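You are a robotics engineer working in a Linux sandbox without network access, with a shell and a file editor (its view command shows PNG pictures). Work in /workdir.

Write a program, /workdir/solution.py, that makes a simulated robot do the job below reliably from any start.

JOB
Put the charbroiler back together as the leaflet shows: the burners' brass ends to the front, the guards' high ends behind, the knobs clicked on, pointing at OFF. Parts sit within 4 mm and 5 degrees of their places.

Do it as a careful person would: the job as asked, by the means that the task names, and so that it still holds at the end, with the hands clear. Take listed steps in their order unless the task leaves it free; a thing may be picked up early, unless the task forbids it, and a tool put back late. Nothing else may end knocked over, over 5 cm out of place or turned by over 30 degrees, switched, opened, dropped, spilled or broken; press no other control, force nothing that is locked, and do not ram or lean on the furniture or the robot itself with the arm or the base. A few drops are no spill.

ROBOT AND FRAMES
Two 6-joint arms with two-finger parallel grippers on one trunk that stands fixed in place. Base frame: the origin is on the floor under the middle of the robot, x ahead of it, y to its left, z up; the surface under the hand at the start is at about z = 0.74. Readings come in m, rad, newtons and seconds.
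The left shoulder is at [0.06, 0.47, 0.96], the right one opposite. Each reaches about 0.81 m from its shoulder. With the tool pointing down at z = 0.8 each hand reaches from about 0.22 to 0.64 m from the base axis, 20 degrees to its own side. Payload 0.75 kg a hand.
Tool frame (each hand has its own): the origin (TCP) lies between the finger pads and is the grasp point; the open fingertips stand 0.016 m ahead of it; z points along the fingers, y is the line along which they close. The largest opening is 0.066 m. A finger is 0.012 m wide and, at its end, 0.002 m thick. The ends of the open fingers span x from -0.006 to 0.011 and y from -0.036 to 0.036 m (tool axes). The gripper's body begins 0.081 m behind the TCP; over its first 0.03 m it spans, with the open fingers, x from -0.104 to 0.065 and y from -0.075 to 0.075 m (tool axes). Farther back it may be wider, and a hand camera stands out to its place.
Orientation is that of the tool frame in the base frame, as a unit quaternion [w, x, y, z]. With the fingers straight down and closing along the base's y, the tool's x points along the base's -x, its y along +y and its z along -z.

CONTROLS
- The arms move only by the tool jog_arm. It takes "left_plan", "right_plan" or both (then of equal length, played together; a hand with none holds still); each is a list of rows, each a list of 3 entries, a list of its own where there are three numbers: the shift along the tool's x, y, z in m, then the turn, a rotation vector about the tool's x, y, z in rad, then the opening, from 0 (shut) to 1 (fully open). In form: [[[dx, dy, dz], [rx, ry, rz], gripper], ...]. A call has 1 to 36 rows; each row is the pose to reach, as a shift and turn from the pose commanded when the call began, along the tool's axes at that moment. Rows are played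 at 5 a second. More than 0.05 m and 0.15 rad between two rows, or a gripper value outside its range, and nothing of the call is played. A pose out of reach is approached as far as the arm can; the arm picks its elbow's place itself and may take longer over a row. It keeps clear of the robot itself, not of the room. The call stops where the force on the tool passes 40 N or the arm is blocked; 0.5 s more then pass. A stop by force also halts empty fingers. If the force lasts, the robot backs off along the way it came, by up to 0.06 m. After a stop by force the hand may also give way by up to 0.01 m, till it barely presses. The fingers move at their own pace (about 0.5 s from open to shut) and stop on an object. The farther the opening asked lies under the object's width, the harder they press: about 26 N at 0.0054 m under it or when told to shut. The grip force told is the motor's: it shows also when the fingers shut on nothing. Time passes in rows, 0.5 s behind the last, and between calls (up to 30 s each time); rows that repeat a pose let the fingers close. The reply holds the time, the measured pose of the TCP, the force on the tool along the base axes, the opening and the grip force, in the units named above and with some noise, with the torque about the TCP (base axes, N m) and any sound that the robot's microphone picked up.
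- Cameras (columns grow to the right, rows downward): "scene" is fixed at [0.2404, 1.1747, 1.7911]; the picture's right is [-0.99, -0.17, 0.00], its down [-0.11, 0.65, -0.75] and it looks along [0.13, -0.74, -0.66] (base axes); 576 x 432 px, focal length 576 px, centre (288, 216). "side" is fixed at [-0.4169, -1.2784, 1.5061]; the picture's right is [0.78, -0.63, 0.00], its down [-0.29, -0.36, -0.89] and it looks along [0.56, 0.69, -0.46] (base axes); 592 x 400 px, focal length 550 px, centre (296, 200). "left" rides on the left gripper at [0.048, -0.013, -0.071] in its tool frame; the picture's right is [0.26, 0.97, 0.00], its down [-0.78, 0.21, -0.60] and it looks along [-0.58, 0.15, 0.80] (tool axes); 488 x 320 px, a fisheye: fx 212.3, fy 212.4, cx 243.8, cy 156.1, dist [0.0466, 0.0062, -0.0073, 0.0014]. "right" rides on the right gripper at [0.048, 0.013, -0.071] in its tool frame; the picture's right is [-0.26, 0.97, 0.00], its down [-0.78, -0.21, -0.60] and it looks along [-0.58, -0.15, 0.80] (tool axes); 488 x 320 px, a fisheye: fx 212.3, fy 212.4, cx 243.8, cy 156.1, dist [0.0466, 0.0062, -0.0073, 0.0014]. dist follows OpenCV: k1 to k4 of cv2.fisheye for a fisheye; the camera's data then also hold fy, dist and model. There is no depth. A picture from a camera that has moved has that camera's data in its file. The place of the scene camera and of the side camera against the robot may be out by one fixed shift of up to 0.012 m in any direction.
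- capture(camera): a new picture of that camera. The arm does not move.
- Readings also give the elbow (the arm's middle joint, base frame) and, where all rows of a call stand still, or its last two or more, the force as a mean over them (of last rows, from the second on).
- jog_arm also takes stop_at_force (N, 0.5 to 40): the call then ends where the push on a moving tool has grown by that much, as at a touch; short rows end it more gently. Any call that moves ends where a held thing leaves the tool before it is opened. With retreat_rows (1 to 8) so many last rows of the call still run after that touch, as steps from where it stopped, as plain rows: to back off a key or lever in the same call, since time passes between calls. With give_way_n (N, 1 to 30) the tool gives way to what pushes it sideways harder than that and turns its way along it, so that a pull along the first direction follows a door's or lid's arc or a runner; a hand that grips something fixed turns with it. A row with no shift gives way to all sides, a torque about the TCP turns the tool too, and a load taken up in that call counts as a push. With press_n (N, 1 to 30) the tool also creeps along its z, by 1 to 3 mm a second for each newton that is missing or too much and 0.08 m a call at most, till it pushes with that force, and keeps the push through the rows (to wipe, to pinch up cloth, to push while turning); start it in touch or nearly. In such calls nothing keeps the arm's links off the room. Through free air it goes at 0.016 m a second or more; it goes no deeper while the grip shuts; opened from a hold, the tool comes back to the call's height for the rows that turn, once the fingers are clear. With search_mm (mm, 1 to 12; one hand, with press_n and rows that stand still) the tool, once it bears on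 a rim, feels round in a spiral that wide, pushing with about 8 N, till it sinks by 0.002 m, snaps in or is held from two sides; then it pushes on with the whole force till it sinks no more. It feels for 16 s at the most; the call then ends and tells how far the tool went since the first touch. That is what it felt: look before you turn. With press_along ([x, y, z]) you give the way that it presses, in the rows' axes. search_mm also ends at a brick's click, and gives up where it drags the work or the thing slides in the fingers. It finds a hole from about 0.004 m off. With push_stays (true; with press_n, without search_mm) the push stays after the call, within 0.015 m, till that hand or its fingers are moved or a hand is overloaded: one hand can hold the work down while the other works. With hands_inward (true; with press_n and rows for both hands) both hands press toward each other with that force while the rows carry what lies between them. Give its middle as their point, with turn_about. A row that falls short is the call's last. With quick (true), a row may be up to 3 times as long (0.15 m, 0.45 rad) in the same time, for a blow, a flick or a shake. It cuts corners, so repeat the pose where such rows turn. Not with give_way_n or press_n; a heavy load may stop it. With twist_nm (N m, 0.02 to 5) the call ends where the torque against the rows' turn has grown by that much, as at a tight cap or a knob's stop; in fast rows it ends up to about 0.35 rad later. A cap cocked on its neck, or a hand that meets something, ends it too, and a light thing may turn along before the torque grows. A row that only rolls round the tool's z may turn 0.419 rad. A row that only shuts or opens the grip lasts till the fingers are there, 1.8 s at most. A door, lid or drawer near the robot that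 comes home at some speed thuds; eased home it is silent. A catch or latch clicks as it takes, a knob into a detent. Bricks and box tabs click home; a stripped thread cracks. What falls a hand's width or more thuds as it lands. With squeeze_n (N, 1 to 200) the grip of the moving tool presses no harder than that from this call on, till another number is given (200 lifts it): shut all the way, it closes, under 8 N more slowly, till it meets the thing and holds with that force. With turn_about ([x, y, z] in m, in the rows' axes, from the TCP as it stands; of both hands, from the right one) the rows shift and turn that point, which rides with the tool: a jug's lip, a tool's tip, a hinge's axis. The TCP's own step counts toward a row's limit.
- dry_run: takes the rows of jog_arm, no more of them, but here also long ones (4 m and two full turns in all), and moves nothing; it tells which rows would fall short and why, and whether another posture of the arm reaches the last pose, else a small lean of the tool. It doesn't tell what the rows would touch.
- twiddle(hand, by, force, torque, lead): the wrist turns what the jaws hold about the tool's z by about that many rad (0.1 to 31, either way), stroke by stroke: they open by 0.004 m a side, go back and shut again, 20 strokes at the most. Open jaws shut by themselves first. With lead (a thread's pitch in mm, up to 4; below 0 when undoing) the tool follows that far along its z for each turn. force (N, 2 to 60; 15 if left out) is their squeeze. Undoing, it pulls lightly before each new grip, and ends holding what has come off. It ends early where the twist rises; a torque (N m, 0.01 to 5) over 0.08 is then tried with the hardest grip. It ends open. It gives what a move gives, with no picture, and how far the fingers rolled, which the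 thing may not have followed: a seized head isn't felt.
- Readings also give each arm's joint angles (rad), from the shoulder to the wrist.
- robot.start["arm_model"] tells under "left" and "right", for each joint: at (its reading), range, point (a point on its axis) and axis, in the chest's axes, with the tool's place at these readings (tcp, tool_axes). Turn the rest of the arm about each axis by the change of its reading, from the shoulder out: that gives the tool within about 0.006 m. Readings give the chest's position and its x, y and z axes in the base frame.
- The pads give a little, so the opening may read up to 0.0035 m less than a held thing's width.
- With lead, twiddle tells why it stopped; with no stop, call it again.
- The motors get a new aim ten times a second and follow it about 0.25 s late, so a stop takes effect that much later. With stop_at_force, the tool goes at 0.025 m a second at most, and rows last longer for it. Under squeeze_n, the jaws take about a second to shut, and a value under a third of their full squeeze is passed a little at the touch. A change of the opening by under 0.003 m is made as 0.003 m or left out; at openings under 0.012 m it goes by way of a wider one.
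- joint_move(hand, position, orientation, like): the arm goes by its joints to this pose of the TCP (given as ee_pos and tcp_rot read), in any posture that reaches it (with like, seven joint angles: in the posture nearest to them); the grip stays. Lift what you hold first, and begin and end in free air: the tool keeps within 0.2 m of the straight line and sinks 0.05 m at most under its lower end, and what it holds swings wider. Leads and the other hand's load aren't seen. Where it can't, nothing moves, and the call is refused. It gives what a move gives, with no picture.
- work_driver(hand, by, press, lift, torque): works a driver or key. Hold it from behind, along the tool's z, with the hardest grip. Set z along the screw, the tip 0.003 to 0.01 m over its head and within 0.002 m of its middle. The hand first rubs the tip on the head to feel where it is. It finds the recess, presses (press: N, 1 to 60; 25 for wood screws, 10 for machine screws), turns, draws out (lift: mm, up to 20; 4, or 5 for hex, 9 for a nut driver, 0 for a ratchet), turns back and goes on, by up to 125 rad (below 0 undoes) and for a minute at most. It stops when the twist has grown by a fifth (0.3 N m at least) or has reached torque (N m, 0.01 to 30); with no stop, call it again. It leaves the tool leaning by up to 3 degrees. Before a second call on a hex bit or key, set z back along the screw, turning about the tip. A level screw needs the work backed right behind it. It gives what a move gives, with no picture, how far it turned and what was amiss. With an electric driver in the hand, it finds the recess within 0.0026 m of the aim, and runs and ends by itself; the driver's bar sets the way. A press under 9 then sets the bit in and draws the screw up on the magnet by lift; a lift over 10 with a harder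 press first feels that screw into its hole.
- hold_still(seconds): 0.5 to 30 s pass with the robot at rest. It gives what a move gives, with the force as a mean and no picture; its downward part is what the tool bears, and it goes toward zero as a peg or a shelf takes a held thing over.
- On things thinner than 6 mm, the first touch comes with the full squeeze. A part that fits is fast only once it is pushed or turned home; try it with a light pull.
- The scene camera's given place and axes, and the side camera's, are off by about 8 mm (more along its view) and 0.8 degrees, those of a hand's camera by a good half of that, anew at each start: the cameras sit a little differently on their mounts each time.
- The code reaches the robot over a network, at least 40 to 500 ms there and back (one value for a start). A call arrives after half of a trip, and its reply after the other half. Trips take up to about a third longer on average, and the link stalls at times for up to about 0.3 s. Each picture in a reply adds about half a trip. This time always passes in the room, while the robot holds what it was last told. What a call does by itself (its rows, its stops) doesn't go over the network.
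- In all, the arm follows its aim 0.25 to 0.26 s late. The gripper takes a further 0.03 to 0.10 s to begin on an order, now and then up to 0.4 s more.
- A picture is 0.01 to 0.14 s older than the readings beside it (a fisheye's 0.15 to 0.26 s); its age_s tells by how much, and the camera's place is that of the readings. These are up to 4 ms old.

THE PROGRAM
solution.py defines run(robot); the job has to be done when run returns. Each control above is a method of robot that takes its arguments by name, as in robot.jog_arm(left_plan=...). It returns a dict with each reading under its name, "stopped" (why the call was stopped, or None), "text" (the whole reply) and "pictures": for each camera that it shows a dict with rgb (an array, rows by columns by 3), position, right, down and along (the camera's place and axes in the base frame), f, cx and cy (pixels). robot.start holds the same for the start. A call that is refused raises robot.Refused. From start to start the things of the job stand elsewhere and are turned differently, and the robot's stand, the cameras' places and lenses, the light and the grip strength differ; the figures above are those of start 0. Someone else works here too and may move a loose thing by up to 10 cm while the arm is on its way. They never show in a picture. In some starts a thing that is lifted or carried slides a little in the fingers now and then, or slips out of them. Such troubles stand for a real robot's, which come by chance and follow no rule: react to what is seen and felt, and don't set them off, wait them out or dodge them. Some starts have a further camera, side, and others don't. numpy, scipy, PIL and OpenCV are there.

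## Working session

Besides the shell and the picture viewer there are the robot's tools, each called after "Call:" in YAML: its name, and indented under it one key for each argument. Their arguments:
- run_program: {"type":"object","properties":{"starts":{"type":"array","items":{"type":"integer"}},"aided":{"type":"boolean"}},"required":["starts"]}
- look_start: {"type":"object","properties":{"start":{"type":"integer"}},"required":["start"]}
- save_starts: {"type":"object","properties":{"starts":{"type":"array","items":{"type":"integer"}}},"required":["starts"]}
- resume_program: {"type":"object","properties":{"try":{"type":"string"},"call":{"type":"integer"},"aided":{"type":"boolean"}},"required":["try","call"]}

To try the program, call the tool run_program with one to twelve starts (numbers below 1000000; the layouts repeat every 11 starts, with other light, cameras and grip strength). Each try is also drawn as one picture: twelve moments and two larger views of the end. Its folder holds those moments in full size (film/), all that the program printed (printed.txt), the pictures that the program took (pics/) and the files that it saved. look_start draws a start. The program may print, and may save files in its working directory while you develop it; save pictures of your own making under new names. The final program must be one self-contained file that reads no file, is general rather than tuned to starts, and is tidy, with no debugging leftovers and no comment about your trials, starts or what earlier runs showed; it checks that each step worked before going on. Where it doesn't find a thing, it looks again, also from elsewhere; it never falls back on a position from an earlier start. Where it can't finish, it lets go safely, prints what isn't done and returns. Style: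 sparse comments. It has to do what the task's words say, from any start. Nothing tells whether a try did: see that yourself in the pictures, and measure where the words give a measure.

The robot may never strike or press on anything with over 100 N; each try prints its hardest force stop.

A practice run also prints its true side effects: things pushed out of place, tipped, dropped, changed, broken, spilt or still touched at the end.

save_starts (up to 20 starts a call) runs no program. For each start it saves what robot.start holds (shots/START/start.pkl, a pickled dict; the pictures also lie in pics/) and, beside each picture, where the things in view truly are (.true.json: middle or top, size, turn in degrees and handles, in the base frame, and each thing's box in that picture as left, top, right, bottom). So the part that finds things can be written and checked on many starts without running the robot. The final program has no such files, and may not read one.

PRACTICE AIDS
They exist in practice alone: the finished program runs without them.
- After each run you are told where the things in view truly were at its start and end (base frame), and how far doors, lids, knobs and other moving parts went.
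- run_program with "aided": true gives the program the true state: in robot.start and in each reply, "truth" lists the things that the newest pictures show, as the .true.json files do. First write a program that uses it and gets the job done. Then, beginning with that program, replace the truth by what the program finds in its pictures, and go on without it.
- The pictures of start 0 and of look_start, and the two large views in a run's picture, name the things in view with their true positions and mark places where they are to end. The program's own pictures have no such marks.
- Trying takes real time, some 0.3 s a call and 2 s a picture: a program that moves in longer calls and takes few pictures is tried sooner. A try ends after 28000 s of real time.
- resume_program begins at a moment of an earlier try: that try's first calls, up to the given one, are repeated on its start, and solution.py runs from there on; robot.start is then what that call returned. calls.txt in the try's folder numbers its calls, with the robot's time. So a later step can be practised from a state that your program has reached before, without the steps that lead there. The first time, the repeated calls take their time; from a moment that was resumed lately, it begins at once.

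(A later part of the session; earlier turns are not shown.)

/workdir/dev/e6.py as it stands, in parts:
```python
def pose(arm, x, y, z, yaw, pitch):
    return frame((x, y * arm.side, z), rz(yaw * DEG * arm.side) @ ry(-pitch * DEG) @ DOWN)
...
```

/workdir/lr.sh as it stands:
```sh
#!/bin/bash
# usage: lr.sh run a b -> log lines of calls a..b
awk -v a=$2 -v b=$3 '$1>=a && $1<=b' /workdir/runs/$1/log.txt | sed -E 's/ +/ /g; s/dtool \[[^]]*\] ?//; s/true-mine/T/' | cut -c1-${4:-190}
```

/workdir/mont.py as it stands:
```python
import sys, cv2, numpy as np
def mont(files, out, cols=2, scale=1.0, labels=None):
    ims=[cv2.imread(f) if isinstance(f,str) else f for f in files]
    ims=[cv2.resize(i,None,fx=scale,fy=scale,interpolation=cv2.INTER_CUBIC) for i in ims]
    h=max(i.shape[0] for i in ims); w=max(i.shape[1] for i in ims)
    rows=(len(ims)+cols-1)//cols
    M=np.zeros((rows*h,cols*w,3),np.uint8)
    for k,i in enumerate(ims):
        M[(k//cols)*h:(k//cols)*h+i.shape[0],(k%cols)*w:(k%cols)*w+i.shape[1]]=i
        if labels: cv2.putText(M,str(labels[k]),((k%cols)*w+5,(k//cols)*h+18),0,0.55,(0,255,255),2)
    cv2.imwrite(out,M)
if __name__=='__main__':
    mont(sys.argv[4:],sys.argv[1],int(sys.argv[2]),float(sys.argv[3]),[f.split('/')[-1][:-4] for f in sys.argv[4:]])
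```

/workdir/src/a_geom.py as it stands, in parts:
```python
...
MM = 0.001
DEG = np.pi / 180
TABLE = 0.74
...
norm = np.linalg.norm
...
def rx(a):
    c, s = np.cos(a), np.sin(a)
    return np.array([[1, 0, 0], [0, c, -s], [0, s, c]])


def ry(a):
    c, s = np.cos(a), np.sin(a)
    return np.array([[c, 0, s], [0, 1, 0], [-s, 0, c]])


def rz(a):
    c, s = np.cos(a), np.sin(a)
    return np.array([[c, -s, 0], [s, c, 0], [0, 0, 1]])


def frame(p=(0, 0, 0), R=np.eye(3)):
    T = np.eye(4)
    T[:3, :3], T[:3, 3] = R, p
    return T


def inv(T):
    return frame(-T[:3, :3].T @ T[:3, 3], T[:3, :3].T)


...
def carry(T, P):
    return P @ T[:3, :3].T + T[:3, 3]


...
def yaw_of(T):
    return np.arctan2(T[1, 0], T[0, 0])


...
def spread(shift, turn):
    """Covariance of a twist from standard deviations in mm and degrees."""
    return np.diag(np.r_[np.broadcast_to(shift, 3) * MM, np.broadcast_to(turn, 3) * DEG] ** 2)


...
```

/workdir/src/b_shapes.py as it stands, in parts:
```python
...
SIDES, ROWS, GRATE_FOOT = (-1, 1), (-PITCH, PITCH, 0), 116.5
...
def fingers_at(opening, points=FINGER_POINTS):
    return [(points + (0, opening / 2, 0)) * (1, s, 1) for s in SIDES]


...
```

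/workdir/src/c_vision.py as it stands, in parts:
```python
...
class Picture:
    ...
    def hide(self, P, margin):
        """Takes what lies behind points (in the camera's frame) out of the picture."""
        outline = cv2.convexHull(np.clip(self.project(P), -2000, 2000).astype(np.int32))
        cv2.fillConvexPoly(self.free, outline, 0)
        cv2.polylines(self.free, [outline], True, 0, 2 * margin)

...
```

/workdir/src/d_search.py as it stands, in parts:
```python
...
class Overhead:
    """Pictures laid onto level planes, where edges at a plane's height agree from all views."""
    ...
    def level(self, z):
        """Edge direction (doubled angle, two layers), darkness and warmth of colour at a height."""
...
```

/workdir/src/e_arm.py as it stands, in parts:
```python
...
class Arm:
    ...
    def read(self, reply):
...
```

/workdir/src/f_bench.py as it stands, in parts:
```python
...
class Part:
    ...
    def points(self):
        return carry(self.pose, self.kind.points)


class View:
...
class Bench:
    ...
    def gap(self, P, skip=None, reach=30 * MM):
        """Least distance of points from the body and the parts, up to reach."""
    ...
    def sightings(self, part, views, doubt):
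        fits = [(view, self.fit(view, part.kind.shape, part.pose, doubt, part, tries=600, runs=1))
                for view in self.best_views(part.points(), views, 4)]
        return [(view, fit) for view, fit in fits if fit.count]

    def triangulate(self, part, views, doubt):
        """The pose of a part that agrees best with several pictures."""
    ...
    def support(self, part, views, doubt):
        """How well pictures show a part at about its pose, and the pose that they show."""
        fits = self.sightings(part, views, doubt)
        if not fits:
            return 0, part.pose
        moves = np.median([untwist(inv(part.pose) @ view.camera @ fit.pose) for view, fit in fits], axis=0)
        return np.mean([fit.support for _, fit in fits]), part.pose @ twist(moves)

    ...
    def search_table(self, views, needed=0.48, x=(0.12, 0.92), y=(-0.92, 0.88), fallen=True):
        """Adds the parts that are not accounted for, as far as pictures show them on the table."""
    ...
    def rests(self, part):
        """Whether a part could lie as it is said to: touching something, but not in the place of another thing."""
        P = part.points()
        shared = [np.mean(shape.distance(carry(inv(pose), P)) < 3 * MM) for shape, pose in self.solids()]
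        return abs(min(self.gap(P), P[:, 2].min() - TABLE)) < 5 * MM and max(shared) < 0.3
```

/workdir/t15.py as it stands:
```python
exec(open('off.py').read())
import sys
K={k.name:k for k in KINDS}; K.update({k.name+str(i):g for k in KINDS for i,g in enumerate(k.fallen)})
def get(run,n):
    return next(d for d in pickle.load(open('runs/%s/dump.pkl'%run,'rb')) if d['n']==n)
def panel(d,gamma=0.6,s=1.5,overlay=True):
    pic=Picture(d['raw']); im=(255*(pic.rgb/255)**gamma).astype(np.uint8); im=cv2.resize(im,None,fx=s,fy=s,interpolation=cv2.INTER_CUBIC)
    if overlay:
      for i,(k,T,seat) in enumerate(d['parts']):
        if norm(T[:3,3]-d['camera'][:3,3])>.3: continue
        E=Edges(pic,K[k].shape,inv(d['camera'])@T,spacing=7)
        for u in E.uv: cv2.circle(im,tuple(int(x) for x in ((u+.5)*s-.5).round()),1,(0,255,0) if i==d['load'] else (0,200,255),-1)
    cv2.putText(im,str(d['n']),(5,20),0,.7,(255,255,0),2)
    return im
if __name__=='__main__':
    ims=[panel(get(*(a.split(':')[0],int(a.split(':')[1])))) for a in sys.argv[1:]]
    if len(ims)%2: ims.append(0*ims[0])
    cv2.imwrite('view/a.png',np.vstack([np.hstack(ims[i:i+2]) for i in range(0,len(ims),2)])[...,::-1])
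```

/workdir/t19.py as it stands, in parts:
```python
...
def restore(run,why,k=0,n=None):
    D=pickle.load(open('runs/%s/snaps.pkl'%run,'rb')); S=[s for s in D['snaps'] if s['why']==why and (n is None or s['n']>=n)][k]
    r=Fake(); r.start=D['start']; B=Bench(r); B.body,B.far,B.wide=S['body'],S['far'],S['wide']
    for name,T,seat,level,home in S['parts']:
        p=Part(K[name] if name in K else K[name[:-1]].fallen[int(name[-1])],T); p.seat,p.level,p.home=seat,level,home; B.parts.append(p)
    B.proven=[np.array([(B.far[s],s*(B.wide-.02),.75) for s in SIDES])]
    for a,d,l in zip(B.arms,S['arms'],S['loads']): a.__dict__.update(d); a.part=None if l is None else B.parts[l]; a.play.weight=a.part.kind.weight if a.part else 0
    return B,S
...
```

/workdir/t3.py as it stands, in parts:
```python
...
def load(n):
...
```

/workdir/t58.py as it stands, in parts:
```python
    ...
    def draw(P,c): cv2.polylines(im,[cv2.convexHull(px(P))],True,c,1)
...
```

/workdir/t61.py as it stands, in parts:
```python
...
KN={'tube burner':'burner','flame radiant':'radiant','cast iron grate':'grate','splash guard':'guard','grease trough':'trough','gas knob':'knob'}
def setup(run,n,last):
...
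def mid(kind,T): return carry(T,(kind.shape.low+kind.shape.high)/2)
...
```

```bash
cd /workdir && python3 - <<'E'
import pickle,numpy as np
D=pickle.load(open('runs/049_start109/dump.pkl','rb'))
for d in D:
    if d['n']>720 and d['hand']=='left': print(d['n'],d['camera'][:3,3].round(2),[t['name'][:6] for t in d['truth'] or [] if 'guard' in t['name']])
E
cat off.py | head -30; head -20 t3.py
```

```text
724 [0.29 0.17 1.13] ['splash', 'splash']
726 [0.38 0.09 1.14] ['splash', 'splash']
728 [0.27 0.2  1.13] ['splash', 'splash']
730 [0.36 0.41 1.14] ['splash', 'splash']
732 [0.5  0.33 1.13] ['splash', 'splash']
734 [0.37 0.37 1.15] ['splash', 'splash']
736 [0.25 0.39 1.16] ['splash', 'splash']
738 [0.26 0.61 1.15] ['splash', 'splash']
740 [0.42 0.61 1.14] ['splash', 'splash']
742 [0.54 0.45 1.13] ['splash', 'splash']
744 [0.59 0.52 1.07] ['splash', 'splash']
746 [0.6  0.35 1.09] ['splash', 'splash']
748 [0.55 0.2  1.08] ['splash', 'splash']
750 [0.43 0.41 1.07] ['splash', 'splash']
752 [0.33 0.59 1.07] ['splash', 'splash']
754 [0.28 0.25 1.1 ] ['splash', 'splash']
import pickle, time, json, glob
for f in sorted(glob.glob('/workdir/src/*.py')): exec(compile(open(f).read(),f,'exec'))
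from mont import mont
np.set_printoptions(precision=3, suppress=True, linewidth=170)
def draw(pic,items,s=2,gamma=.6):
    im=cv2.resize((255*(pic.rgb[...,::-1]/255)**gamma).astype(np.uint8),None,fx=s,fy=s,interpolation=cv2.INTER_CUBIC)
    for e,hit in items:
        for k,uv in enumerate(e.uv):
            h=1 if hit is None else hit[k]
            cv2.circle(im,tuple(np.rint(((uv+.5)*s-.5)*8).astype(int)),6,(0,255,0) if h>.4 else (0,0,255),-1,cv2.LINE_AA,3)
    return im
def darkmask(pic,hand):
    poly=np.array([[0,320],[0,205],[50,200],[171,122],[186,144],[164,320],[0,320],[408,320],[315,112],[315,84],[488,108],[488,320]])
    if hand=='left': poly=poly*[-1,1]+[487,0]+[-0,10]
    m=np.zeros_like(pic.free); cv2.fillPoly(m,[poly.astype(np.int32)],1); return cv2.dilate(m,np.ones((9,9),np.uint8))
KNAME={'tube burner':'burner','flame radiant':'radiant','cast iron grate':'grate','splash guard':'guard','grease trough':'trough','gas knob':'knob'}
def tpose(t):
    k=KNAME[t['name']]; return k,flat(t['centre'][0],t['centre'][1],(t['yaw']+(0 if k=='trough' else 90))*DEG,t['foot_top_z'][0])
def truth(n):
    seen={}
    for f in glob.glob('/workdir/shots/%d/pics/*.true.json'%n):
        for t in json.load(open(f))['things']: seen[tuple(t['centre'])]=t
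    return [tpose(t) for t in seen.values() if t['name'] in KNAME]
def views(run):
    st,log=pickle.load(open('/workdir/runs/%s/log.pkl'%run,'rb')); last=st; out=[]
    for e in log:
        if e[0]=='go': last=e[4]
        elif e[1] in HANDS: out.append((e[1],e[4]['pictures'][e[1]],last))
    return out
def surveys():
exec(open('off.py').read())
import sys,os
K={k.name:k for k in KINDS}
def load(n):
    st,log=pickle.load(open(surveys()[n]+'/log.pkl','rb')); r=Fake(); r.start=st
    B=Bench(r); B.body,cal,parts=pickle.load(open('view/bench%d.pkl'%n,'rb'))
    for a,c in zip(B.arms,cal): a.mount,a.errors,a.cov=c
    B.parts=[Part(K[k],T) for k,T in parts]
    if n==11: B.parts.append(Part(GRATE,flat(.743,-.365,-70*DEG)))
    B.set_bounds()
    for s in SIDES: B.far[s]=max(p.points()[:,0].max() for p in B.parts if (p.pose[1,3]-B.body[1,3])*s>0)
    B.wide=max(.8,max(abs(p.points()[:,1]).max() for p in B.parts)+.02)
    return B
def desc(s):
    G=s.grasp; T=s.pose; rel=inv(s.spot.pose)@T
    return '%s b%.2f p%.0f r%.0f o%.0f t%.0f y%.0f z%.0f op%.1f h%.0f'%(s.arm.hand[0],s.arm.joints(T@G)[2]-ELBOW_SET,np.arcsin(G[2,0])/DEG,np.arcsin(G[2,1])/DEG,carry(G,FINGERTIP-(0,0,.004))[0]/MM,np.arcsin(rel[2,1])/DEG,rel[1,3]/MM,rel[2,3]/MM,(s.opening-s.width)/2/MM,s.hover/MM)
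if __name__=='__main__':
  for n in map(int,sys.argv[1:]):
    B=load(n); print('==',n,B.body[:2,3],B.far,B.wide)
    for kind in KINDS:
```

```bash
cd /workdir && python3 t15.py 049_start109:738 049_start109:740 049_start109:744 049_start109:752
```

```text
(no output)
```

View /workdir/view/a.png

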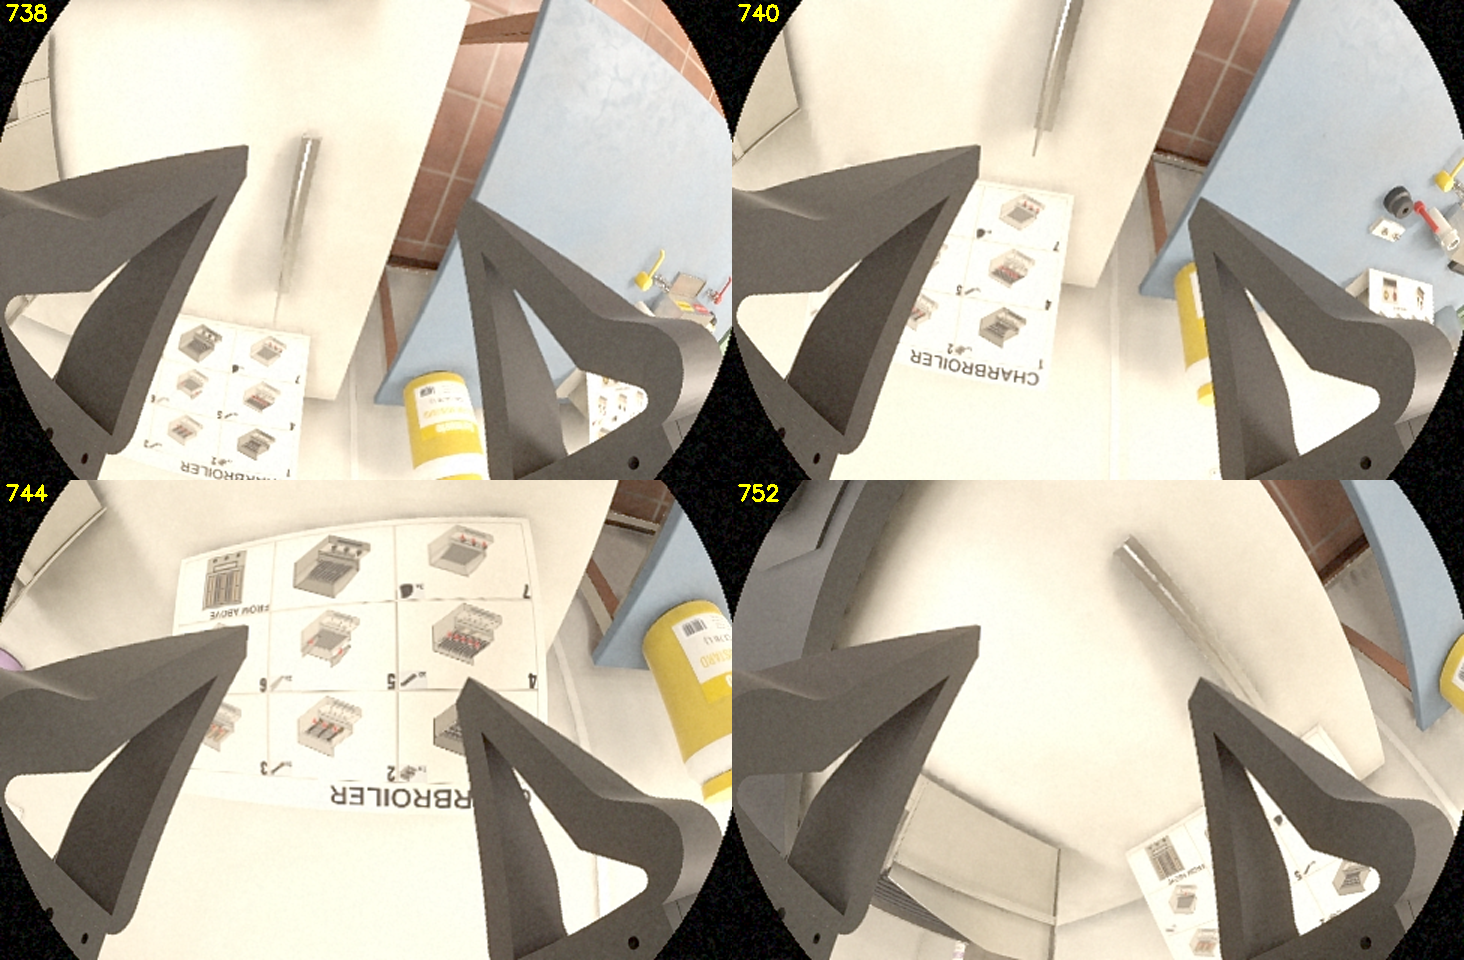

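```bash
cd /workdir && cat > t74.py <<'E'
# replay a table search from logged looks: t74.py RUN first last
exec(open('t19.py').read().split("if __name__=='__main__':")[0])
np.set_printoptions(precision=2,suppress=True,linewidth=200)
def looks(run,a,b):
    views=[]
    for d in pickle.load(open('runs/%s/dump.pkl'%run,'rb')):
        if a<d['n']<=b:
            v=View.__new__(View); v.pic,v.camera,v.cov=Picture(d['raw']),d['camera'],d['cov']; v.n=d['n']
            for P in fingers_at(d['opening']): v.pic.hide(carry(inv(d['mount']),P),3)
            views.append(v)
    return views
if __name__=='__main__':
    run,a,b=sys.argv[1],int(sys.argv[2]),int(sys.argv[3])
    B,S=restore(run,'advance',0,a); views=looks(run,a,b)
    ok=Overhead.keep_to_table
    def kt(o):
        ok(o); l=o.level(TABLE); cv2.imwrite('view/a.png',cv2.resize(np.vstack([np.hstack([l[2],l[3]]),np.hstack([o.open,np.hypot(l[0],l[1])])])*255,None,fx=1,fy=1))
    Overhead.keep_to_table=kt
    of=Overhead.find
    def f(o,*a,**k):
        r=of(o,*a,**k); print([(round(float(s),2),T[:2,3],round(yaw_of(T)/DEG)) for s,T in r[:3]]); return r
    Overhead.find=f
    n=len(B.parts); B.search_table(views,.38); print([(p.kind.name,p.pose[:2,3]) for p in B.parts[n:]])
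E
python3 t74.py 049_start109 720 787
```

```text
[(0.35, array([ 0.21, -0.5 ]), 84), (0.34, array([ 0.19, -0.5 ]), 96), (0.34, array([ 0.19, -0.5 ]), -92)]
[(0.35, array([ 0.35, -0.24]), 180), (0.34, array([ 0.23, -0.5 ]), -96), (0.34, array([ 0.35, -0.25]), 172)]
[(0.32, array([ 0.17, -0.5 ]), -80), (0.32, array([ 0.24, -0.32]), 80), (0.31, array([0.17, 0.04]), -92)]
[][ WARN:0@5.210] global loadsave.cpp:1063 imwrite_ Unsupported depth image for selected encoder is fallbacked to CV_8U.
```

View /workdir/view/a.png

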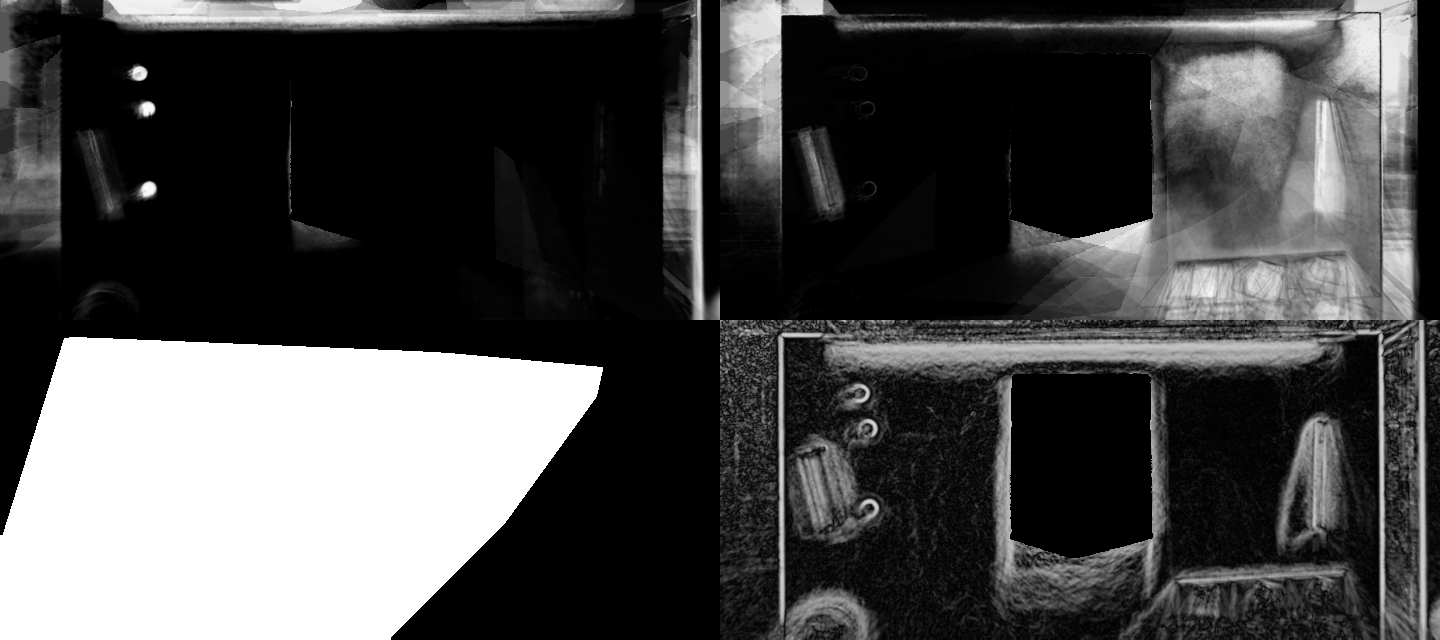

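```bash
cd /workdir && ./lr.sh 049_start108 423 446 | cut -c1-210; python3 - <<'E'
import pickle,numpy as np
D=pickle.load(open('runs/049_start106/dump.pkl','rb'))
for d in D:
    if 536<d['n']<=559: print(d['n'],d['hand'],d['camera'][:3,3].round(2),[(t['centre'],t['size'],t.get('tilt')) for t in d['truth'] or [] if 'grate' in t['name'] and abs(t['centre'][1]+.055)<.03])
E
python3 t61.py 049_start106 538 559
```

```text
 423 look body n821 s0.55 
 423 measure radiant True n308 s0.70 d [ 1.4 -1.1 1.6 -0.1 -0.1 0.1] T [ 0.4 -0.9 -1.6] yaw 0.0
 423 SITS radiant [ 1.4 -1.1 0. 0. 0. 0.1] T [ 0.4 -0.9 -0. ] yaw 0.0
 423 PLAN radiant [490. 253. 740.] cost inf 0.1s seat None 
 423 RAKE radiant None []
 423 RAKE radiant (array([25. , 43.3, 0. ]), 0.056, False, 'roll 0') [27, 21, 15]
 428 look body n0 s0.00 
 428 measure radiant True n308 s0.76 d [-0.5 2.1 0. 0. 0. 0.1] T [-1.2 -0.8 -0.4] yaw -0.5
 429 creep err [0.5 1.3 2.5] [ 1. -0.3 -0.2]
 430 creep err [1.1 0.7 1.5] [ 0.3 -0.4 0.3]
 433 creep err [-1.6 0.3 -2.8] [ 0.3 -0.2 -0.3]
 434 look body n0 s0.00 
 434 measure radiant True n305 s0.82 d [-9.5 -0.6 0. 0. 0. 0.2] T [-1.6 -0.8 -0.4] yaw 0.3
 434 PLAN radiant [490. 253. 740.] cost inf 0.1s seat None 
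 434 RAKE radiant None []
 434 RAKE radiant (array([ 7.8, 29. , 0. ]), 0.066, True, 'roll -7') [11, 11]
 437 look body n0 s0.00 
 437 measure radiant True n244 s0.87 d [-0.7 -0.5 0. 0. 0. 0.1] T [-0.9 -0.3 -0.4] yaw 0.2
 439 creep err [0.8 0.2 0.1] [-0.5 -0.4 -0.2]
 441 creep err [-1.7 -0.1 -1.5] [-0.6 0.5 0.4]
 442 fingers 0.0 -> 52.3 F33 moved [-0.2 -1.1 -0.2 0.3 -0.3 0.1]
 445 creep err [ 0.2 1.2 -0.2] [-0.4 0.5 -0.1]
 446 look body n0 s0.00 
 446 measure radiant True n251 s0.82 d [1.6 2. 0. 0. 0. 0.1] T [-1.4 -0.9 -0.4] yaw 0.1
 446 PLAN radiant [490. 253. 740.] cost inf 0.1s seat None 
 446 RAKE radiant None []
 446 PLAN radiant [597. 392. 740.] cost 5.0 1.0s seat 0 l p8 r0 o0 w52 t0 z0 op6.9 h50 | l p8 r0 o0 w52 t0 z0 op5.0 h50 | r p-32 r0 o-1 w52 t0 z0 op5.0 h50 | r p-32 r0 o-1 w52 t-7 z3 op2.5 h
543 right [ 0.55 -0.14  1.11] [([0.541, -0.055, 0.863], [0.058, 0.244, 0.024], 44)]
545 right [ 0.51 -0.07  1.11] [([0.541, -0.055, 0.863], [0.058, 0.244, 0.024], 44)]
549 left [0.28 0.17 1.13] [([0.541, -0.055, 0.863], [0.058, 0.244, 0.024], 44)]
551 left [0.37 0.08 1.14] [([0.541, -0.055, 0.863], [0.058, 0.244, 0.024], 44)]
555 right [ 0.29 -0.17  1.14] [([0.541, -0.055, 0.863], [0.058, 0.244, 0.024], 44)]
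557 right [ 0.38 -0.09  1.15] [([0.541, -0.055, 0.863], [0.058, 0.244, 0.024], 44)]
559 right [ 0.27 -0.2   1.14] [([0.541, -0.055, 0.863], [0.058, 0.244, 0.024], 44)]
true [(array([541.1, -56. , 863. ]), -84.0)] lost [559.2 -38.2 881.2] -3.9688860035999114
67s []
0.00 549 [ 569.2 -124.9  801.8] 8 -> [ 568.  -121.5  789.3] [ 5.3 -3.9 -2.1] False 0.58
0.00 545 [551.7 -79.9 801.8] 0 -> [ 548.1 -113.1  801.5] [-0.8  2.9 -3.3] False 0.58
0.00 543 [581.7 -22.4 763.8] 168 -> [582.8 -17.9 767.3] [167.    0.6   1.3] False 0.52
0.00 545 [614.2 -52.4 763.8] 164 -> [620.6 -28.3 767.5] [168.5   2.9   2.8] False 0.52
0.00 543 [ 569.2 -177.4  763.8] 176 -> [ 568.7 -169.4  769.8] [180.   -0.2   2.8] False 0.46
0.00 545 [559.2  35.1 831.8] 0 -> [560.4  26.2 822.1] [ 0.  -0.5 16.3] False 0.44
0.00 543 [ 584.2 -172.4  801.8] 176 -> [ 597.8 -163.2  791.8] [179.7   1.    0.5] False 0.42
0.00 549 [ 604.2 -117.4  801.8] 8 -> [ 603.7 -114.   793.8] [10.1  4.6 -5.6] False 0.41
table []
```

```bash
cd /workdir && python3 t15.py 049_start106:543 049_start106:545 049_start108:434 049_start108:446
```

```text
(no output)
```

View /workdir/view/a.png

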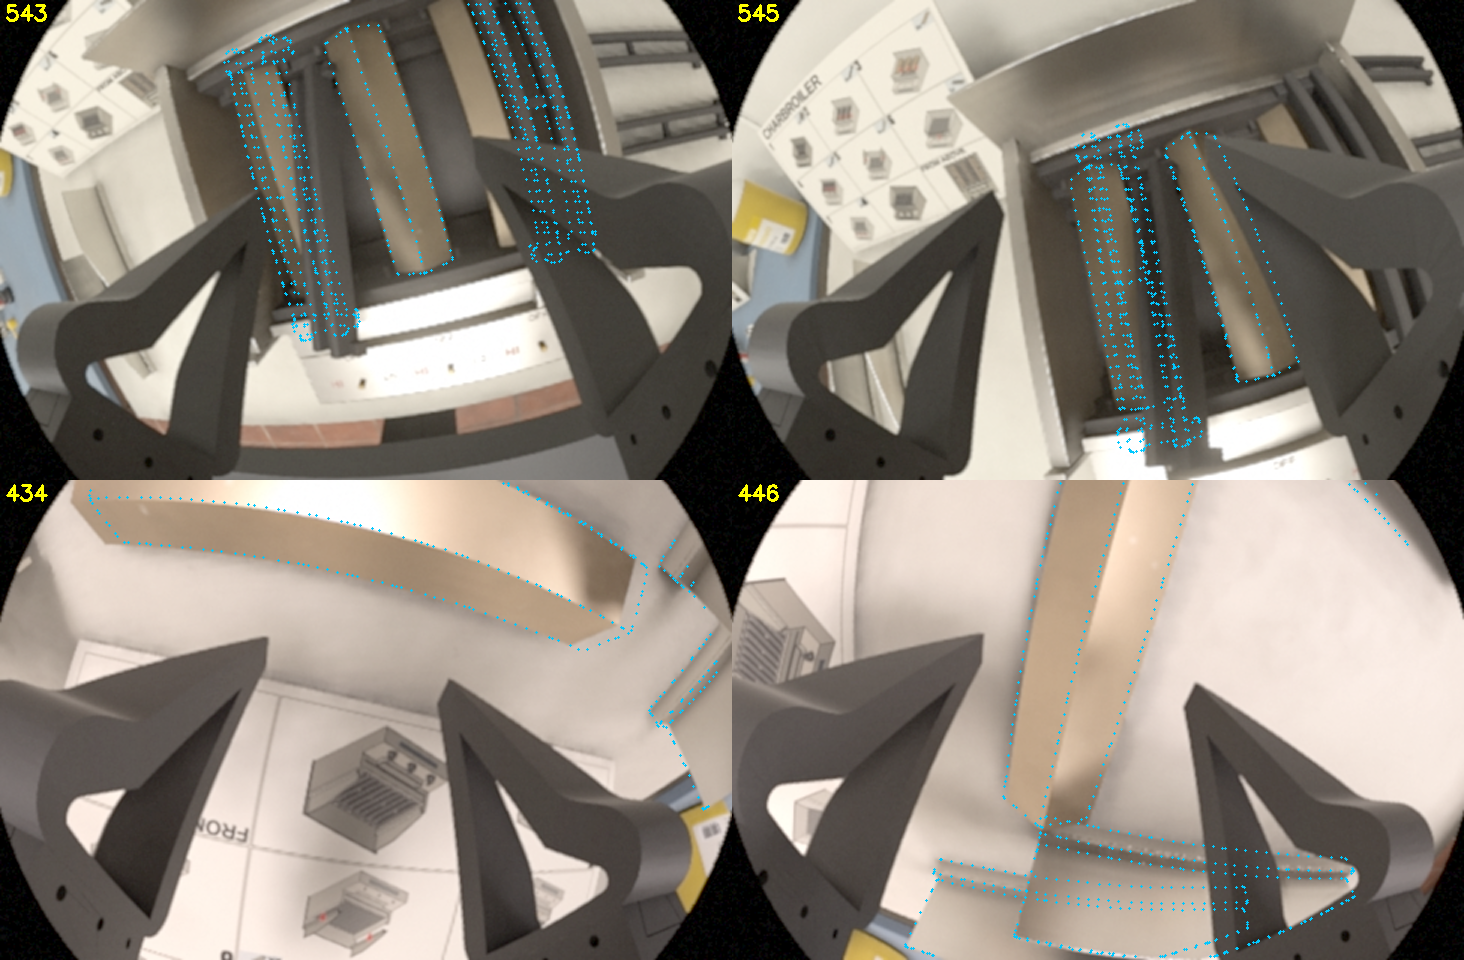

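```bash
cd /workdir && python3 t67.py 2>&1 | cut -c1-150; cat t72.py
```

```text
035 59 192 burner row 9 at [437. 293. 790.] up 50 away 2 -> ([446., 294., 740.]), True,  [-1. 1.4 0. ] yaw -0.5
035 62 470 radiant row 5 at [553. 223. 924.] up 184 away 0 -> ([562., 225., 740.]), True,  [-0.7 0.5 -0.4] yaw 0.0
039 63 490 grate row 6 at [ 511. -304.  766.] up 26 away 6 -> ([ 509., -307., 740.]), True,  [0.8 0.6 0.2] yaw -0.4
039 63 739 guard row 5 at [526. 518. 775.] up 35 away 3 -> ([523., 517., 740.]), True,  [-1.1 -0.4 -0.1] yaw 0.1
041 71 725 guard row 6 at [314.  31. 855.] up 36 away 5 -> ([312., 27., 820.]), True,  [ 1.2 -1.5 0.4] yaw 0.4
042 75 86 burner row 1 at [251. 313. 759.] up 19 away 7 -> ([245., 314., 740.]), True,  [-1.4 -0.9 0. ] yaw 0.1
042 75 172 burner row 5 at [313.  28. 867.] up 127 away 294 -> NOT FOUND
044 82 625 grate row 7 at [ 454. -332.  792.] up 52 away 4 -> ([ 450., -332., 740.]), True,  [-0.1 -0.2 0.2] yaw -0.4
044 84 125 burner row 23 at [361. -84. 875.] up 135 away 322 -> ([375., -81., 820.]), True,  [-1.3 0.5 0.5] yaw 0.5
044 86 122 burner row 4 at [318.  27. 839.] up 19 away 7 -> ([311., 29., 820.]), True,  [0.4 0.2 0.5] yaw 0.4
045 84 17 guard row None at [465. 458. 755.] up 15 away 2 -> ([469., 411., 744.]), False,  [ -0.6 -11.6 -2. ] yaw -0.2
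046 84 16 guard row None at [462. 458. 752.] up 12 away 2 -> ([457., 515., 740.]), True,  [-0.2 -7. -5.1] yaw -179.6
047 82 18 guard row None at [460. 552. 755.] up 15 away 3 -> ([474., 612., 743.]), False,  [-0.6 -8.8 -8.2] yaw -0.7
047 82 70 guard row 7 at [483. 613. 781.] up 44 away 2 -> ([481., 607., 736.]), False,  [-1. -7.9 -1. ] yaw 179.8
048 90 313 radiant row 7 at [377. -21. 845.] up 26 away 3 -> ([378., -23., 820.]), True,  [ 0.5 -0.7 0. ] yaw 0.5
048 90 494 grate row 9 at [527.  -9. 946.] up 88 away 144 -> NOT FOUND
048 91 468 grate row 5 at [ 478. -339.  951.] up 211 away 4 -> ([ 484., -339., 740.]), True,  [-1. 0.9 0.2] yaw -0.5
048 93 191 burner row 24 at [213. 382. 860.] up 120 away 2 -> ([197., 311., 740.]), True,  [ 0.6 -0.3 0. ] yaw 175.3
048 94 253 radiant row 11 at [425. 265. 924.] up 184 away 65 -> ([345., 323., 740.]), True,  [-3.7 3.3 -1.4] yaw 0.0
048 94 323 radiant row 6 at [341. 326. 754.] up 14 away 2 -> ([333., 329., 740.]), True,  [-0.3 4.3 -1.4] yaw 0.1
048 97 497 grate row 7 at [ 443. -307.  953.] up 213 away 4 -> ([ 448., -310., 740.]), True,  [0.1 0.7 0.2] yaw 0.2
048 98 244 radiant row 5 at [481. 313. 777.] up 37 away 1 -> ([477., 313., 740.]), True,  [-1. -0. -0.4] yaw -0.1
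048 98 446 grate row 3 at [324. -47. 944.] up 125 away 6 -> ([317., -52., 820.]), True,  [-0.7 -0. 0.7] yaw -0.2
048 98 639 grate row 7 at [332.  13. 876.] up 56 away 7 -> ([328., 18., 820.]), True,  [-1.2 0.4 0.7] yaw 0.2
049 103 582 grate row 24 at [ 364. -372.  893.] up 153 away 99 -> ([ 380., -367., 740.]), True,  [-1.2 -0.1 0.2] yaw -0.3
049 104 523 grate row 10 at [325.  61. 887.] up 67 away 6 -> ([323., 64., 820.]), True,  [ 0.2 -1.1 0.7] yaw -0.0
049 105 214 radiant row 7 at [544. 298. 784.] up 44 away 0 -> ([547., 297., 740.]), True,  [-0. -0.1 -0.4] yaw 0.1
049 105 821 trough row 9 at [ 602. -603.  790.] up 50 away 2 -> ([ 596., -601., 740.]), True,  [ 1.1 -0.7 0. ] yaw -0.2
049 106 538 grate row 31 at [559. -37. 961.] up 221 away 415 -> NOT FOUND
049 108 244 radiant row 19 at [522. 183. 941.] up 201 away 166 -> ([506., 289., 755.]), False,  [ 1.2 -6.5 2.8] yaw -5.5
049 108 325 radiant row 7 at [513. 278. 775.] up 17 away 2 -> ([496., 266., 758.]), False,  [ 1.1 4.1 -1.8] yaw 5.6
# kinematic dry runs with a part dropped on the table: python3 t72.py seed0 seed1 [kind]
exec(open('t18.py').read().split("for n in map(int,sys.argv[1:]):")[0])
if not os.environ.get('ROUTE'): find_route=lambda b,a,goal,*x,**k:[goal]
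import io,contextlib
def trial(seed,only=None):
    rng=np.random.default_rng(seed); n=2+seed%11
    kind=K[only] if only else KINDS[rng.choice(6,p=np.array([4,4,5,2,1,2])/18)]
    J=Job.__new__(Job); J.bench=B=load(n); ST.update(route=[0],plan=[],txt=[])
    for a in B.arms: move(a,[posture(a,*PARK)]); a.opening=.066
    for k in KINDS[:KINDS.index(kind)]:
        for p in J.loose(k): p.seat=J.free_seats(k)[0]; p.pose=B.body@k.seats[p.seat]
    L=sorted(J.loose(kind),key=lambda p:p.pose[0,3]); which=rng.integers(len(L))
    for p in L[:which]: p.seat=J.free_seats(kind)[0]; p.pose=B.body@kind.seats[p.seat]
    part=L[which]
    for _ in range(500):
        s=rng.uniform(0,1)**2; c=part.pose[:2,3]*(1-s)+s*(B.body[:2,3]-(.2,0))+rng.normal(0,.04,2); c[0]=min(c[0],.6)
        T=flat(*c,yaw_of(part.pose)+rng.normal(0,10+50*s)*DEG); P=carry(T,kind.points)
        if B.gap(P+2*MM*UP,part)>2*MM and P[:,0].min()>.168: break
    part.pose=part.home=T; t=time.time(); J.start=(n,T)
    with contextlib.redirect_stdout(io.StringIO()) as out:
        try:
            for _ in range(12):
                if part.seat is None:
                    lo=J.loose; J.loose=lambda k:[p for p in lo(k)]
                    J.advance(kind); J.loose=lo
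                if not J.free_seats(kind): break
        except Halted as e: print(e)
    print('OK  ' if part.seat is not None else 'FAIL',seed,n,kind.name,(T[:2,3]/MM).round(),'yaw %.0f'%(yaw_of(T)/DEG),'body y %.0f'%(B.body[1,3]/MM),'gap %.0f minx %.0f'%(B.gap(P+2*MM*UP,part,.06)/MM if part.seat is None else -1,P[:,0].min()/MM),' '.join(ST['txt'])[-70:],'%.0fs'%(time.time()-t),out.getvalue().replace('\n','; ')[:60],flush=True)
    return J
if __name__=='__main__':
    for seed in range(int(sys.argv[1]),int(sys.argv[2])): trial(seed,*sys.argv[3:])
```

```bash
cd /workdir && sed -n '/^class Arm/,$p' src/e_arm.py
```

```text
class Arm:
    """One arm. q holds joint readings; tool and camera give where these truly put the hand."""
    DOUBT = np.r_[25 * MM, 25 * MM, 5 * MM, np.array([0.4, 0.4, 2, 0.8, 0.8, 2.5, 2.5, 2.5]) * DEG,
                  np.full(3, 1.2 * MM), np.full(3, 0.2 * DEG)]
    SCATTER = spread(0.6, 0.17)
    SUBSETS = np.array(list(itertools.product((False, True), repeat=6)))

    def __init__(self, robot, hand):
        self.robot, self.hand = robot, hand
        self.side = 1 if hand == 'left' else -1
        self.shoulder = np.array([0.06, 0.47 * self.side, 0.96])
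        self.mount = CAMERA_MOUNT[hand]
        self.forget()
        self.play, self.stall = Play(), 0.071
        self.hold(None)
        self.read(robot.start)
        self.grip, self.command, self.adrift = 1.0, self.reading, True

    def read(self, reply):
        value = lambda name: np.array(reply[f'{self.hand}_{name}'], float)
        turn = Rotation.from_quat(np.roll(value('tcp_rot'), -1)).as_matrix()
        self.reading, self.angles = frame(value('ee_pos') - self.shoulder, turn), value('joint angles')
        q = self.angles[[0, 1, 3, 4, 5, 6]] * (-self.side, 1, 1, -self.side, 1, -self.side)
        J, miss = jacobian(q)[:3], (inv(chain(q)[0]) @ self.reading)[:3, 3]
        self.q = q + J.T @ np.linalg.solve(J @ J.T + 0.1 * np.eye(3), miss)
        self.opening = float(value('gripper_width'))
        if self.part:
            self.part.pose = self.tool() @ self.held

    # where the hand truly is

    def forget(self):
        self.errors, self.cov, self.sights = np.zeros(17), np.diag(self.DOUBT ** 2), []
        self.local = np.zeros(6)

    def base(self, errors):
        return frame(self.shoulder + errors[:3], rot((errors[3], errors[4], 0)))

    def modelled(self, q, errors):
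        return self.base(errors) @ chain(q + errors[5:11])[0] @ self.mount @ twist(errors[11:])

    def slopes(self, q, errors):
        camera = self.modelled(q, errors)
        from_base = adjoint(inv(camera) @ self.base(errors))[:, :5]
        return np.c_[from_base, adjoint(inv(self.mount)) @ jacobian(q + errors[5:11]), np.eye(6)]

    def camera(self, q=None):
        return self.modelled(self.q if q is None else q, self.errors) @ twist(self.local)

    def tool(self, q=None):
        return self.camera(q) @ inv(self.mount)

    def joints(self, tools):
        end = self.mount @ twist(self.errors[11:]) @ twist(self.local) @ inv(self.mount)
        return unchain(inv(self.base(self.errors)) @ tools @ inv(end)) - self.errors[5:11]

    def forearm(self, q):
        elbow, wrist = carry(self.base(self.errors), chain(q + self.errors[5:11])[1])
        return np.linspace(elbow, wrist, 9)

    def camera_cov(self):
        H = self.slopes(self.q, self.errors)
        return H @ self.cov @ H.T + self.SCATTER

    def calibrate(self, camera, info):
        """Takes in where a picture of the body has shown the camera to be."""
        noise = np.linalg.inv(info + np.linalg.inv(spread(100, 30)))
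        self.sights.append((self.q, camera, np.linalg.inv(noise + self.SCATTER)))
        for _ in range(3 if len(self.sights) < 4 else 1):
            H, g = np.diag(self.DOUBT ** -2), -self.errors / self.DOUBT ** 2
            for q, seen, weight in self.sights:
                miss, J = untwist(inv(self.modelled(q, self.errors)) @ seen), self.slopes(q, self.errors)
                trust = 1 / (1 + miss @ weight @ miss / 25) if len(self.sights) > 3 else 1
                H, g = H + trust * J.T @ weight @ J, g + trust * J.T @ weight @ miss
            self.cov = np.linalg.inv(H)
            self.errors = self.errors + self.cov @ g
        self.local = 0.8 * self.SCATTER @ weight @ untwist(inv(self.modelled(self.q, self.errors)) @ camera)

    def hold(self, part, held=None, width=None):
        self.part, self.held, self.taken, self.width, self.load_support = part, held, held, width, 0.6
        self.pivot = part and PADS @ frame(R=ry(np.arctan2(-held[0, 2], -held[2, 2])))
        self.play.weight = part.kind.weight if part else 0.0
        self.play.unsettle([0, 3, 3, 1, 2, 0])

    def slip(self):
        """How the load has moved since it was taken: about the pads, with z down."""
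        return untwist(inv(self.pivot) @ self.held @ inv(self.taken) @ self.pivot)

    def slipped(self, slip):
        return self.pivot @ twist(slip) @ inv(self.pivot) @ self.taken

    def wrenched(self):
        """Whether something turns the load so hard that it pries the fingers apart."""
        return self.opening > self.width + 2.5 * MM

    # moving

    def can_lift(self, q):
        """Far out, the shoulder can hold and lower a heavy part but not raise it."""
        return effort(q, self.play.weight) < self.stall

    def rest_command(self):
        self.play.side = np.zeros(6)
        return chain(np.clip(self.q - self.play.offset(self.q, self.play.side), LOWEST, HIGHEST))[0]

    def anchor(self):
        """In free air, makes the commanded pose known again."""
        if self.adrift:
            goal = self.rest_command()
            turn = np.roll(Rotation.from_matrix(goal[:3, :3]).as_quat(), 1)
            try:
                reply = self.robot.joint_move(hand=self.hand, position=(goal[:3, 3] + self.shoulder).tolist(),
                                              orientation=turn.tolist(), like=self.angles.tolist())
            except self.robot.Refused:
                return
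            self.read(reply)
            self.command, self.adrift = goal, bool(reply['stopped'])
            self.play.unsettle([3, 8, 8, 3, 3, 3])

    def send(self, poses, **options):
        steps = [untwist(inv(self.command) @ T).tolist() for T in poses]
        reply = self.robot.jog_arm(**{self.hand + '_plan': [[s[:3], s[3:], self.grip] for s in steps]}, **options)
        self.command = poses[-1]
        self.read(reply)
        pressing = 'press_n' in options
        short = not pressing and any(words in reply['text'] for words in ('out of reach', "robot's body", 'short by'))
        if reply['stopped'] or short or pressing:
            self.command, self.adrift = self.rest_command(), True
            self.play.unsettle([5, 15, 10, 5, 5, 5])
        if self.part and ('left the tool' in str(reply['stopped']) or self.opening < max(self.width - 6 * MM, MM)):
            raise Lost(self.part, 'slipped out of the fingers')
        if short or reply['stopped'] and not pressing:
            raise Halted(f'the {self.hand} arm ' + ('was stopped' if reply['stopped'] else 'fell short'))
        return reply

    def set_fingers(self, opening):
        self.grip = float(np.clip(opening / FULL_OPENING, 0, 1))
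        self.send([self.command] * 3)

    @staticmethod
    def stride(a, b):
        """Length of a move, with turns counted as the way of a point 0.31 m out."""
        twists = np.array([jacobian(q) @ (b - a) for q in (a, (a + b) / 2, b)])
        return max(norm(twists[:, :3], axis=1).max(), 0.31 * norm(twists[:, 3:], axis=1).max(), 0.2 * np.abs(b - a).max())

    def move(self, path, pace=FAST, touching=False):
        """Takes the joints through the given angles. A joint that is to rest gets a command in the middle of its play."""
        play, rows, travel = self.play, [], 0.0
        last, q = unchain(self.command), self.q
        for goal in path:
            start, step, side = q, goal - q, np.sign(goal - q)
            eased = last + 0.8 * (play.offset(q, play.side) - play.offset(q, 0 * side))
            pace_here = pace if min(q[2], goal[2]) > ELBOW_SET + 0.6 else min(pace, FAST / 2)
            parts = int(np.ceil(self.stride(q, goal) / pace_here - 0.1)) or 1
            for share in np.arange(0 if pace < FAST and (side != play.side)[:3].any() else 1, parts + 1) / parts:
                q = start + step * share
                command = np.where(side == 0, eased, q - play.offset(q, side))
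                command[2] = max(command[2], ELBOW_SET + 0.2)
                count = int(self.stride(last, command) / (40 * MM if pace == FAST else 8 * MM)) + 1
                rows += [chain(last + (command - last) * k / count)[0] for k in range(1, count + 1)]
                last = command
            play.side, travel = side, travel + norm(step)
        play.unsettle(np.array([0.6, 1.5, 1.5, 0.8, 1.2, 0.7]) * (0.7 + 2.5 * min(travel, 1.5)))
        self.local = self.local * np.exp(-travel ** 2)
        rows.append(rows[-1])
        for first in range(0, len(rows), 36):
            self.send(rows[first:first + 36])
        if self.part and not self.adrift and side[1] < 0 and self.q[1] - q[1] > 0.012 and self.q[1] - last[1] > 0.082:
            self.stall = min(self.stall, effort(self.q, play.weight) - 0.002)
        elif pace < FAST:
            done = (self.q - start) * side
            play.learn(self.q, last, done > np.maximum(0.7 * np.abs(step), 2e-3) if touching else (side != 0) & (done > -2e-3))

    def heave(self):
        """Tries the shoulder alone where it may be too weak to rise; a rise of the whole arm would then end in a dip."""
        if self.part and self.can_lift(self.q) and effort(self.q, self.play.weight) > self.stall - 0.008:
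            self.move([self.q - (0, 0.035, 0, 0, 0, 0)], SLOW)
            if not self.can_lift(self.q):
                raise Halted(f'the {self.hand} arm cannot lift a {self.part.kind.name} here')

    def rise(self, height, tool=None):
        """Takes the hand up from a pose, as steeply as it can reach."""
        tool = self.tool() if tool is None else tool
        ways = (unit((1 - share) * way_out(tool) - share * tool[:3, 2]) for share in (0, 0.25, 0.5, 0.75, 1))
        goals = (shifted(tool, height * way) for way in ways)
        self.creep(next((goal for goal in goals if allowed(self.joints(goal), 0.05)), tool), touching=True)

    def trimmed(self, goal, point, upright):
        """Joint angles toward a tool pose; a joint stays put where moving it would do more harm than good."""
        wanted = self.joints(goal)
        if not allowed(wanted, 0.08):
            raise Halted(f'the {self.hand} arm cannot reach')
        step = wanted - self.q
        A = np.array([1, 1, upright, 0.04, 0.04, 0.1])[:, None] * adjoint(inv(frame(point)) @ goal) @ jacobian(wanted)
        best, least, strong = self.q, np.inf, self.can_lift(self.q)
        for moving in self.SUBSETS:
            B = A[:, moving]
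            change = np.zeros(6)
            change[moving] = step[moving] + np.linalg.solve(B.T @ B + 4e-4 * np.eye(moving.sum()), B.T @ A @ (step * ~moving))
            jerk = self.play.JERK * np.where(change * self.play.side > 0, 0.8, 1.0) * moving
            cost = norm(A @ (change - step)) ** 2 + norm(A * jerk) ** 2 + 4e-4 * norm(change - step) ** 2
            if cost < least and (strong or change[1] >= 0):
                best, least = self.q + change, cost
        return best

    def creep(self, goal, point=None, upright=1.0, tolerance=np.inf, touching=False):
        """A short exact move that brings a point of the hand or its load to where the goal has it."""
        point = goal[:3, 3] if point is None else point
        for _ in range(4):
            q = self.trimmed(goal, point, upright)
            if (q == self.q).all():
                return
            self.move([q], SLOW, touching)
            miss = untwist(inv(frame(point)) @ self.tool() @ inv(goal) @ frame(point))
            if norm(miss * (1, 1, upright / 2, 0.02, 0.02, 0.1)) < tolerance:
                return
```

```bash
cd /workdir && cp -r src src_bak049 && cat > t75.py <<'E'
# true pose of a tumbled part, by fitting from the truth: t75.py RUN N_TROUBLE N_LAST
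exec(open('t61.py').read().split("if __name__=='__main__':\n    B,lost")[0])
def true_pose(run,n,last,B,lost,views,tr):
    D=[d for d in pickle.load(open('runs/%s/dump.pkl'%run,'rb')) if n<d['n']<=last]; kind=lost.kind.upright
    t=min((t for d in D for t in d['truth'] or [] if KN.get(t['name'])==kind.name),key=lambda t:norm(carry(inv(D[0]['W']),np.array(t['centre']))-tr[0][0]))
    tilt=t.get('tilt',0); out=[]
    for flip in (0,180):
      for pitch in range(-24,25,6):
        if abs(pitch)>max(tilt,1) and tilt<90: continue
        for s in SIDES:
            roll=s*np.arccos(np.clip(np.cos(tilt*DEG)/np.cos(pitch*DEG),-1,1))
            R=rz((t['yaw']+90+flip)*DEG)@ry(pitch*DEG)@rx(roll); T=frame(tr[0][0]-R@((kind.shape.low+kind.shape.high)/2),R)
            p=Part(kind,T,False); p.pose=B.triangulate(p,views,spread(3,(3,3,2))); s,T=B.support(p,views,spread(1.5,.8)); p.pose=T
            out.append((s,T,pitch,roll/DEG,B.gap(p.points())/MM,B.rests(p)))
    return t,sorted(out,key=lambda o:-o[0])
def angles(T): return np.r_[yaw_of(T),-np.arcsin(T[2,0]),np.arctan2(T[2,1],T[2,2])]/DEG
if __name__=='__main__':
    run,n,last=sys.argv[1],int(sys.argv[2]),int(sys.argv[3])
    B,lost,views,tr=setup(run,n,last); t,out=true_pose(run,n,last,B,lost,views,tr); print(t)
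    for o in out[:4]: print('%.2f'%o[0],mid(lost.kind,o[1])/MM,angles(o[1]),o[2:])
    pickle.dump(out[0][1],open('view/true_%s_%d.pkl'%(run,n),'wb'))
    p=Part(lost.kind,out[0][1],False); S=B.sightings(p,views,spread(1.5,.8)); print([(v.n,f.count,round(f.support,2)) for v,f in S])
    ims=[draw(v.pic,[(f.edges,f.hit)],1.5) for v,f in S]; ims+=[0*ims[0]]*(len(ims)%2)
    cv2.imwrite('view/a.png',np.vstack([np.hstack(ims[i:i+2]) for i in range(0,len(ims),2)]))
E
python3 t75.py 049_start106 538 559; cp view/a.png view/b.png; grep -E "TROUBLE|search" runs/048_start90/log.txt | tail -7 | cut -c1-100
```

```text
{'name': 'cast iron grate', 'centre': [0.541, -0.055, 0.863], 'size': [0.058, 0.244, 0.024], 'yaw': -84.0, 'tilt': 44, 'foot_top_z': [0.802, 0.924]}
0.28 [540.4 -55.3 863.6] [-179.5  -26.6   40.1] (-24, np.float64(38.05536770902614), np.float64(-8.67945412872606), np.False_)
0.27 [540.4 -54.8 864. ] [  4.9  23.8 -40.6] (24, np.float64(-38.05536770902614), np.float64(-9.343156079873914), np.False_)
0.26 [540.7 -54.5 864.6] [-174.6  -18.9   40.6] (-18, np.float64(40.85577443222212), np.float64(-10.635971639821884), np.False_)
0.26 [539.4 -54.8 864.2] [  5.4  18.8 -40.8] (18, np.float64(-40.85577443222212), np.float64(-9.853877152299404), np.False_)
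[(549, 333, np.float64(0.25)), (557, 325, np.float64(0.23)), (543, 467, np.float64(0.44)), (545, 617, np.float64(0.19))]
 333 search near [('radiant', array([378., -23., 820.]), True, 'true-mine [ 0.5 -0.7  0. ] yaw 0.5')
 494 TROUBLE a grate slipped out of the fingers
 515 search 0 found; missing {'grate': 1} []
 515 search near []
 571 search 0 found; missing {'grate': 1} []
 571 search near []
 571 search 0 found; missing {'grate': 1} []
```

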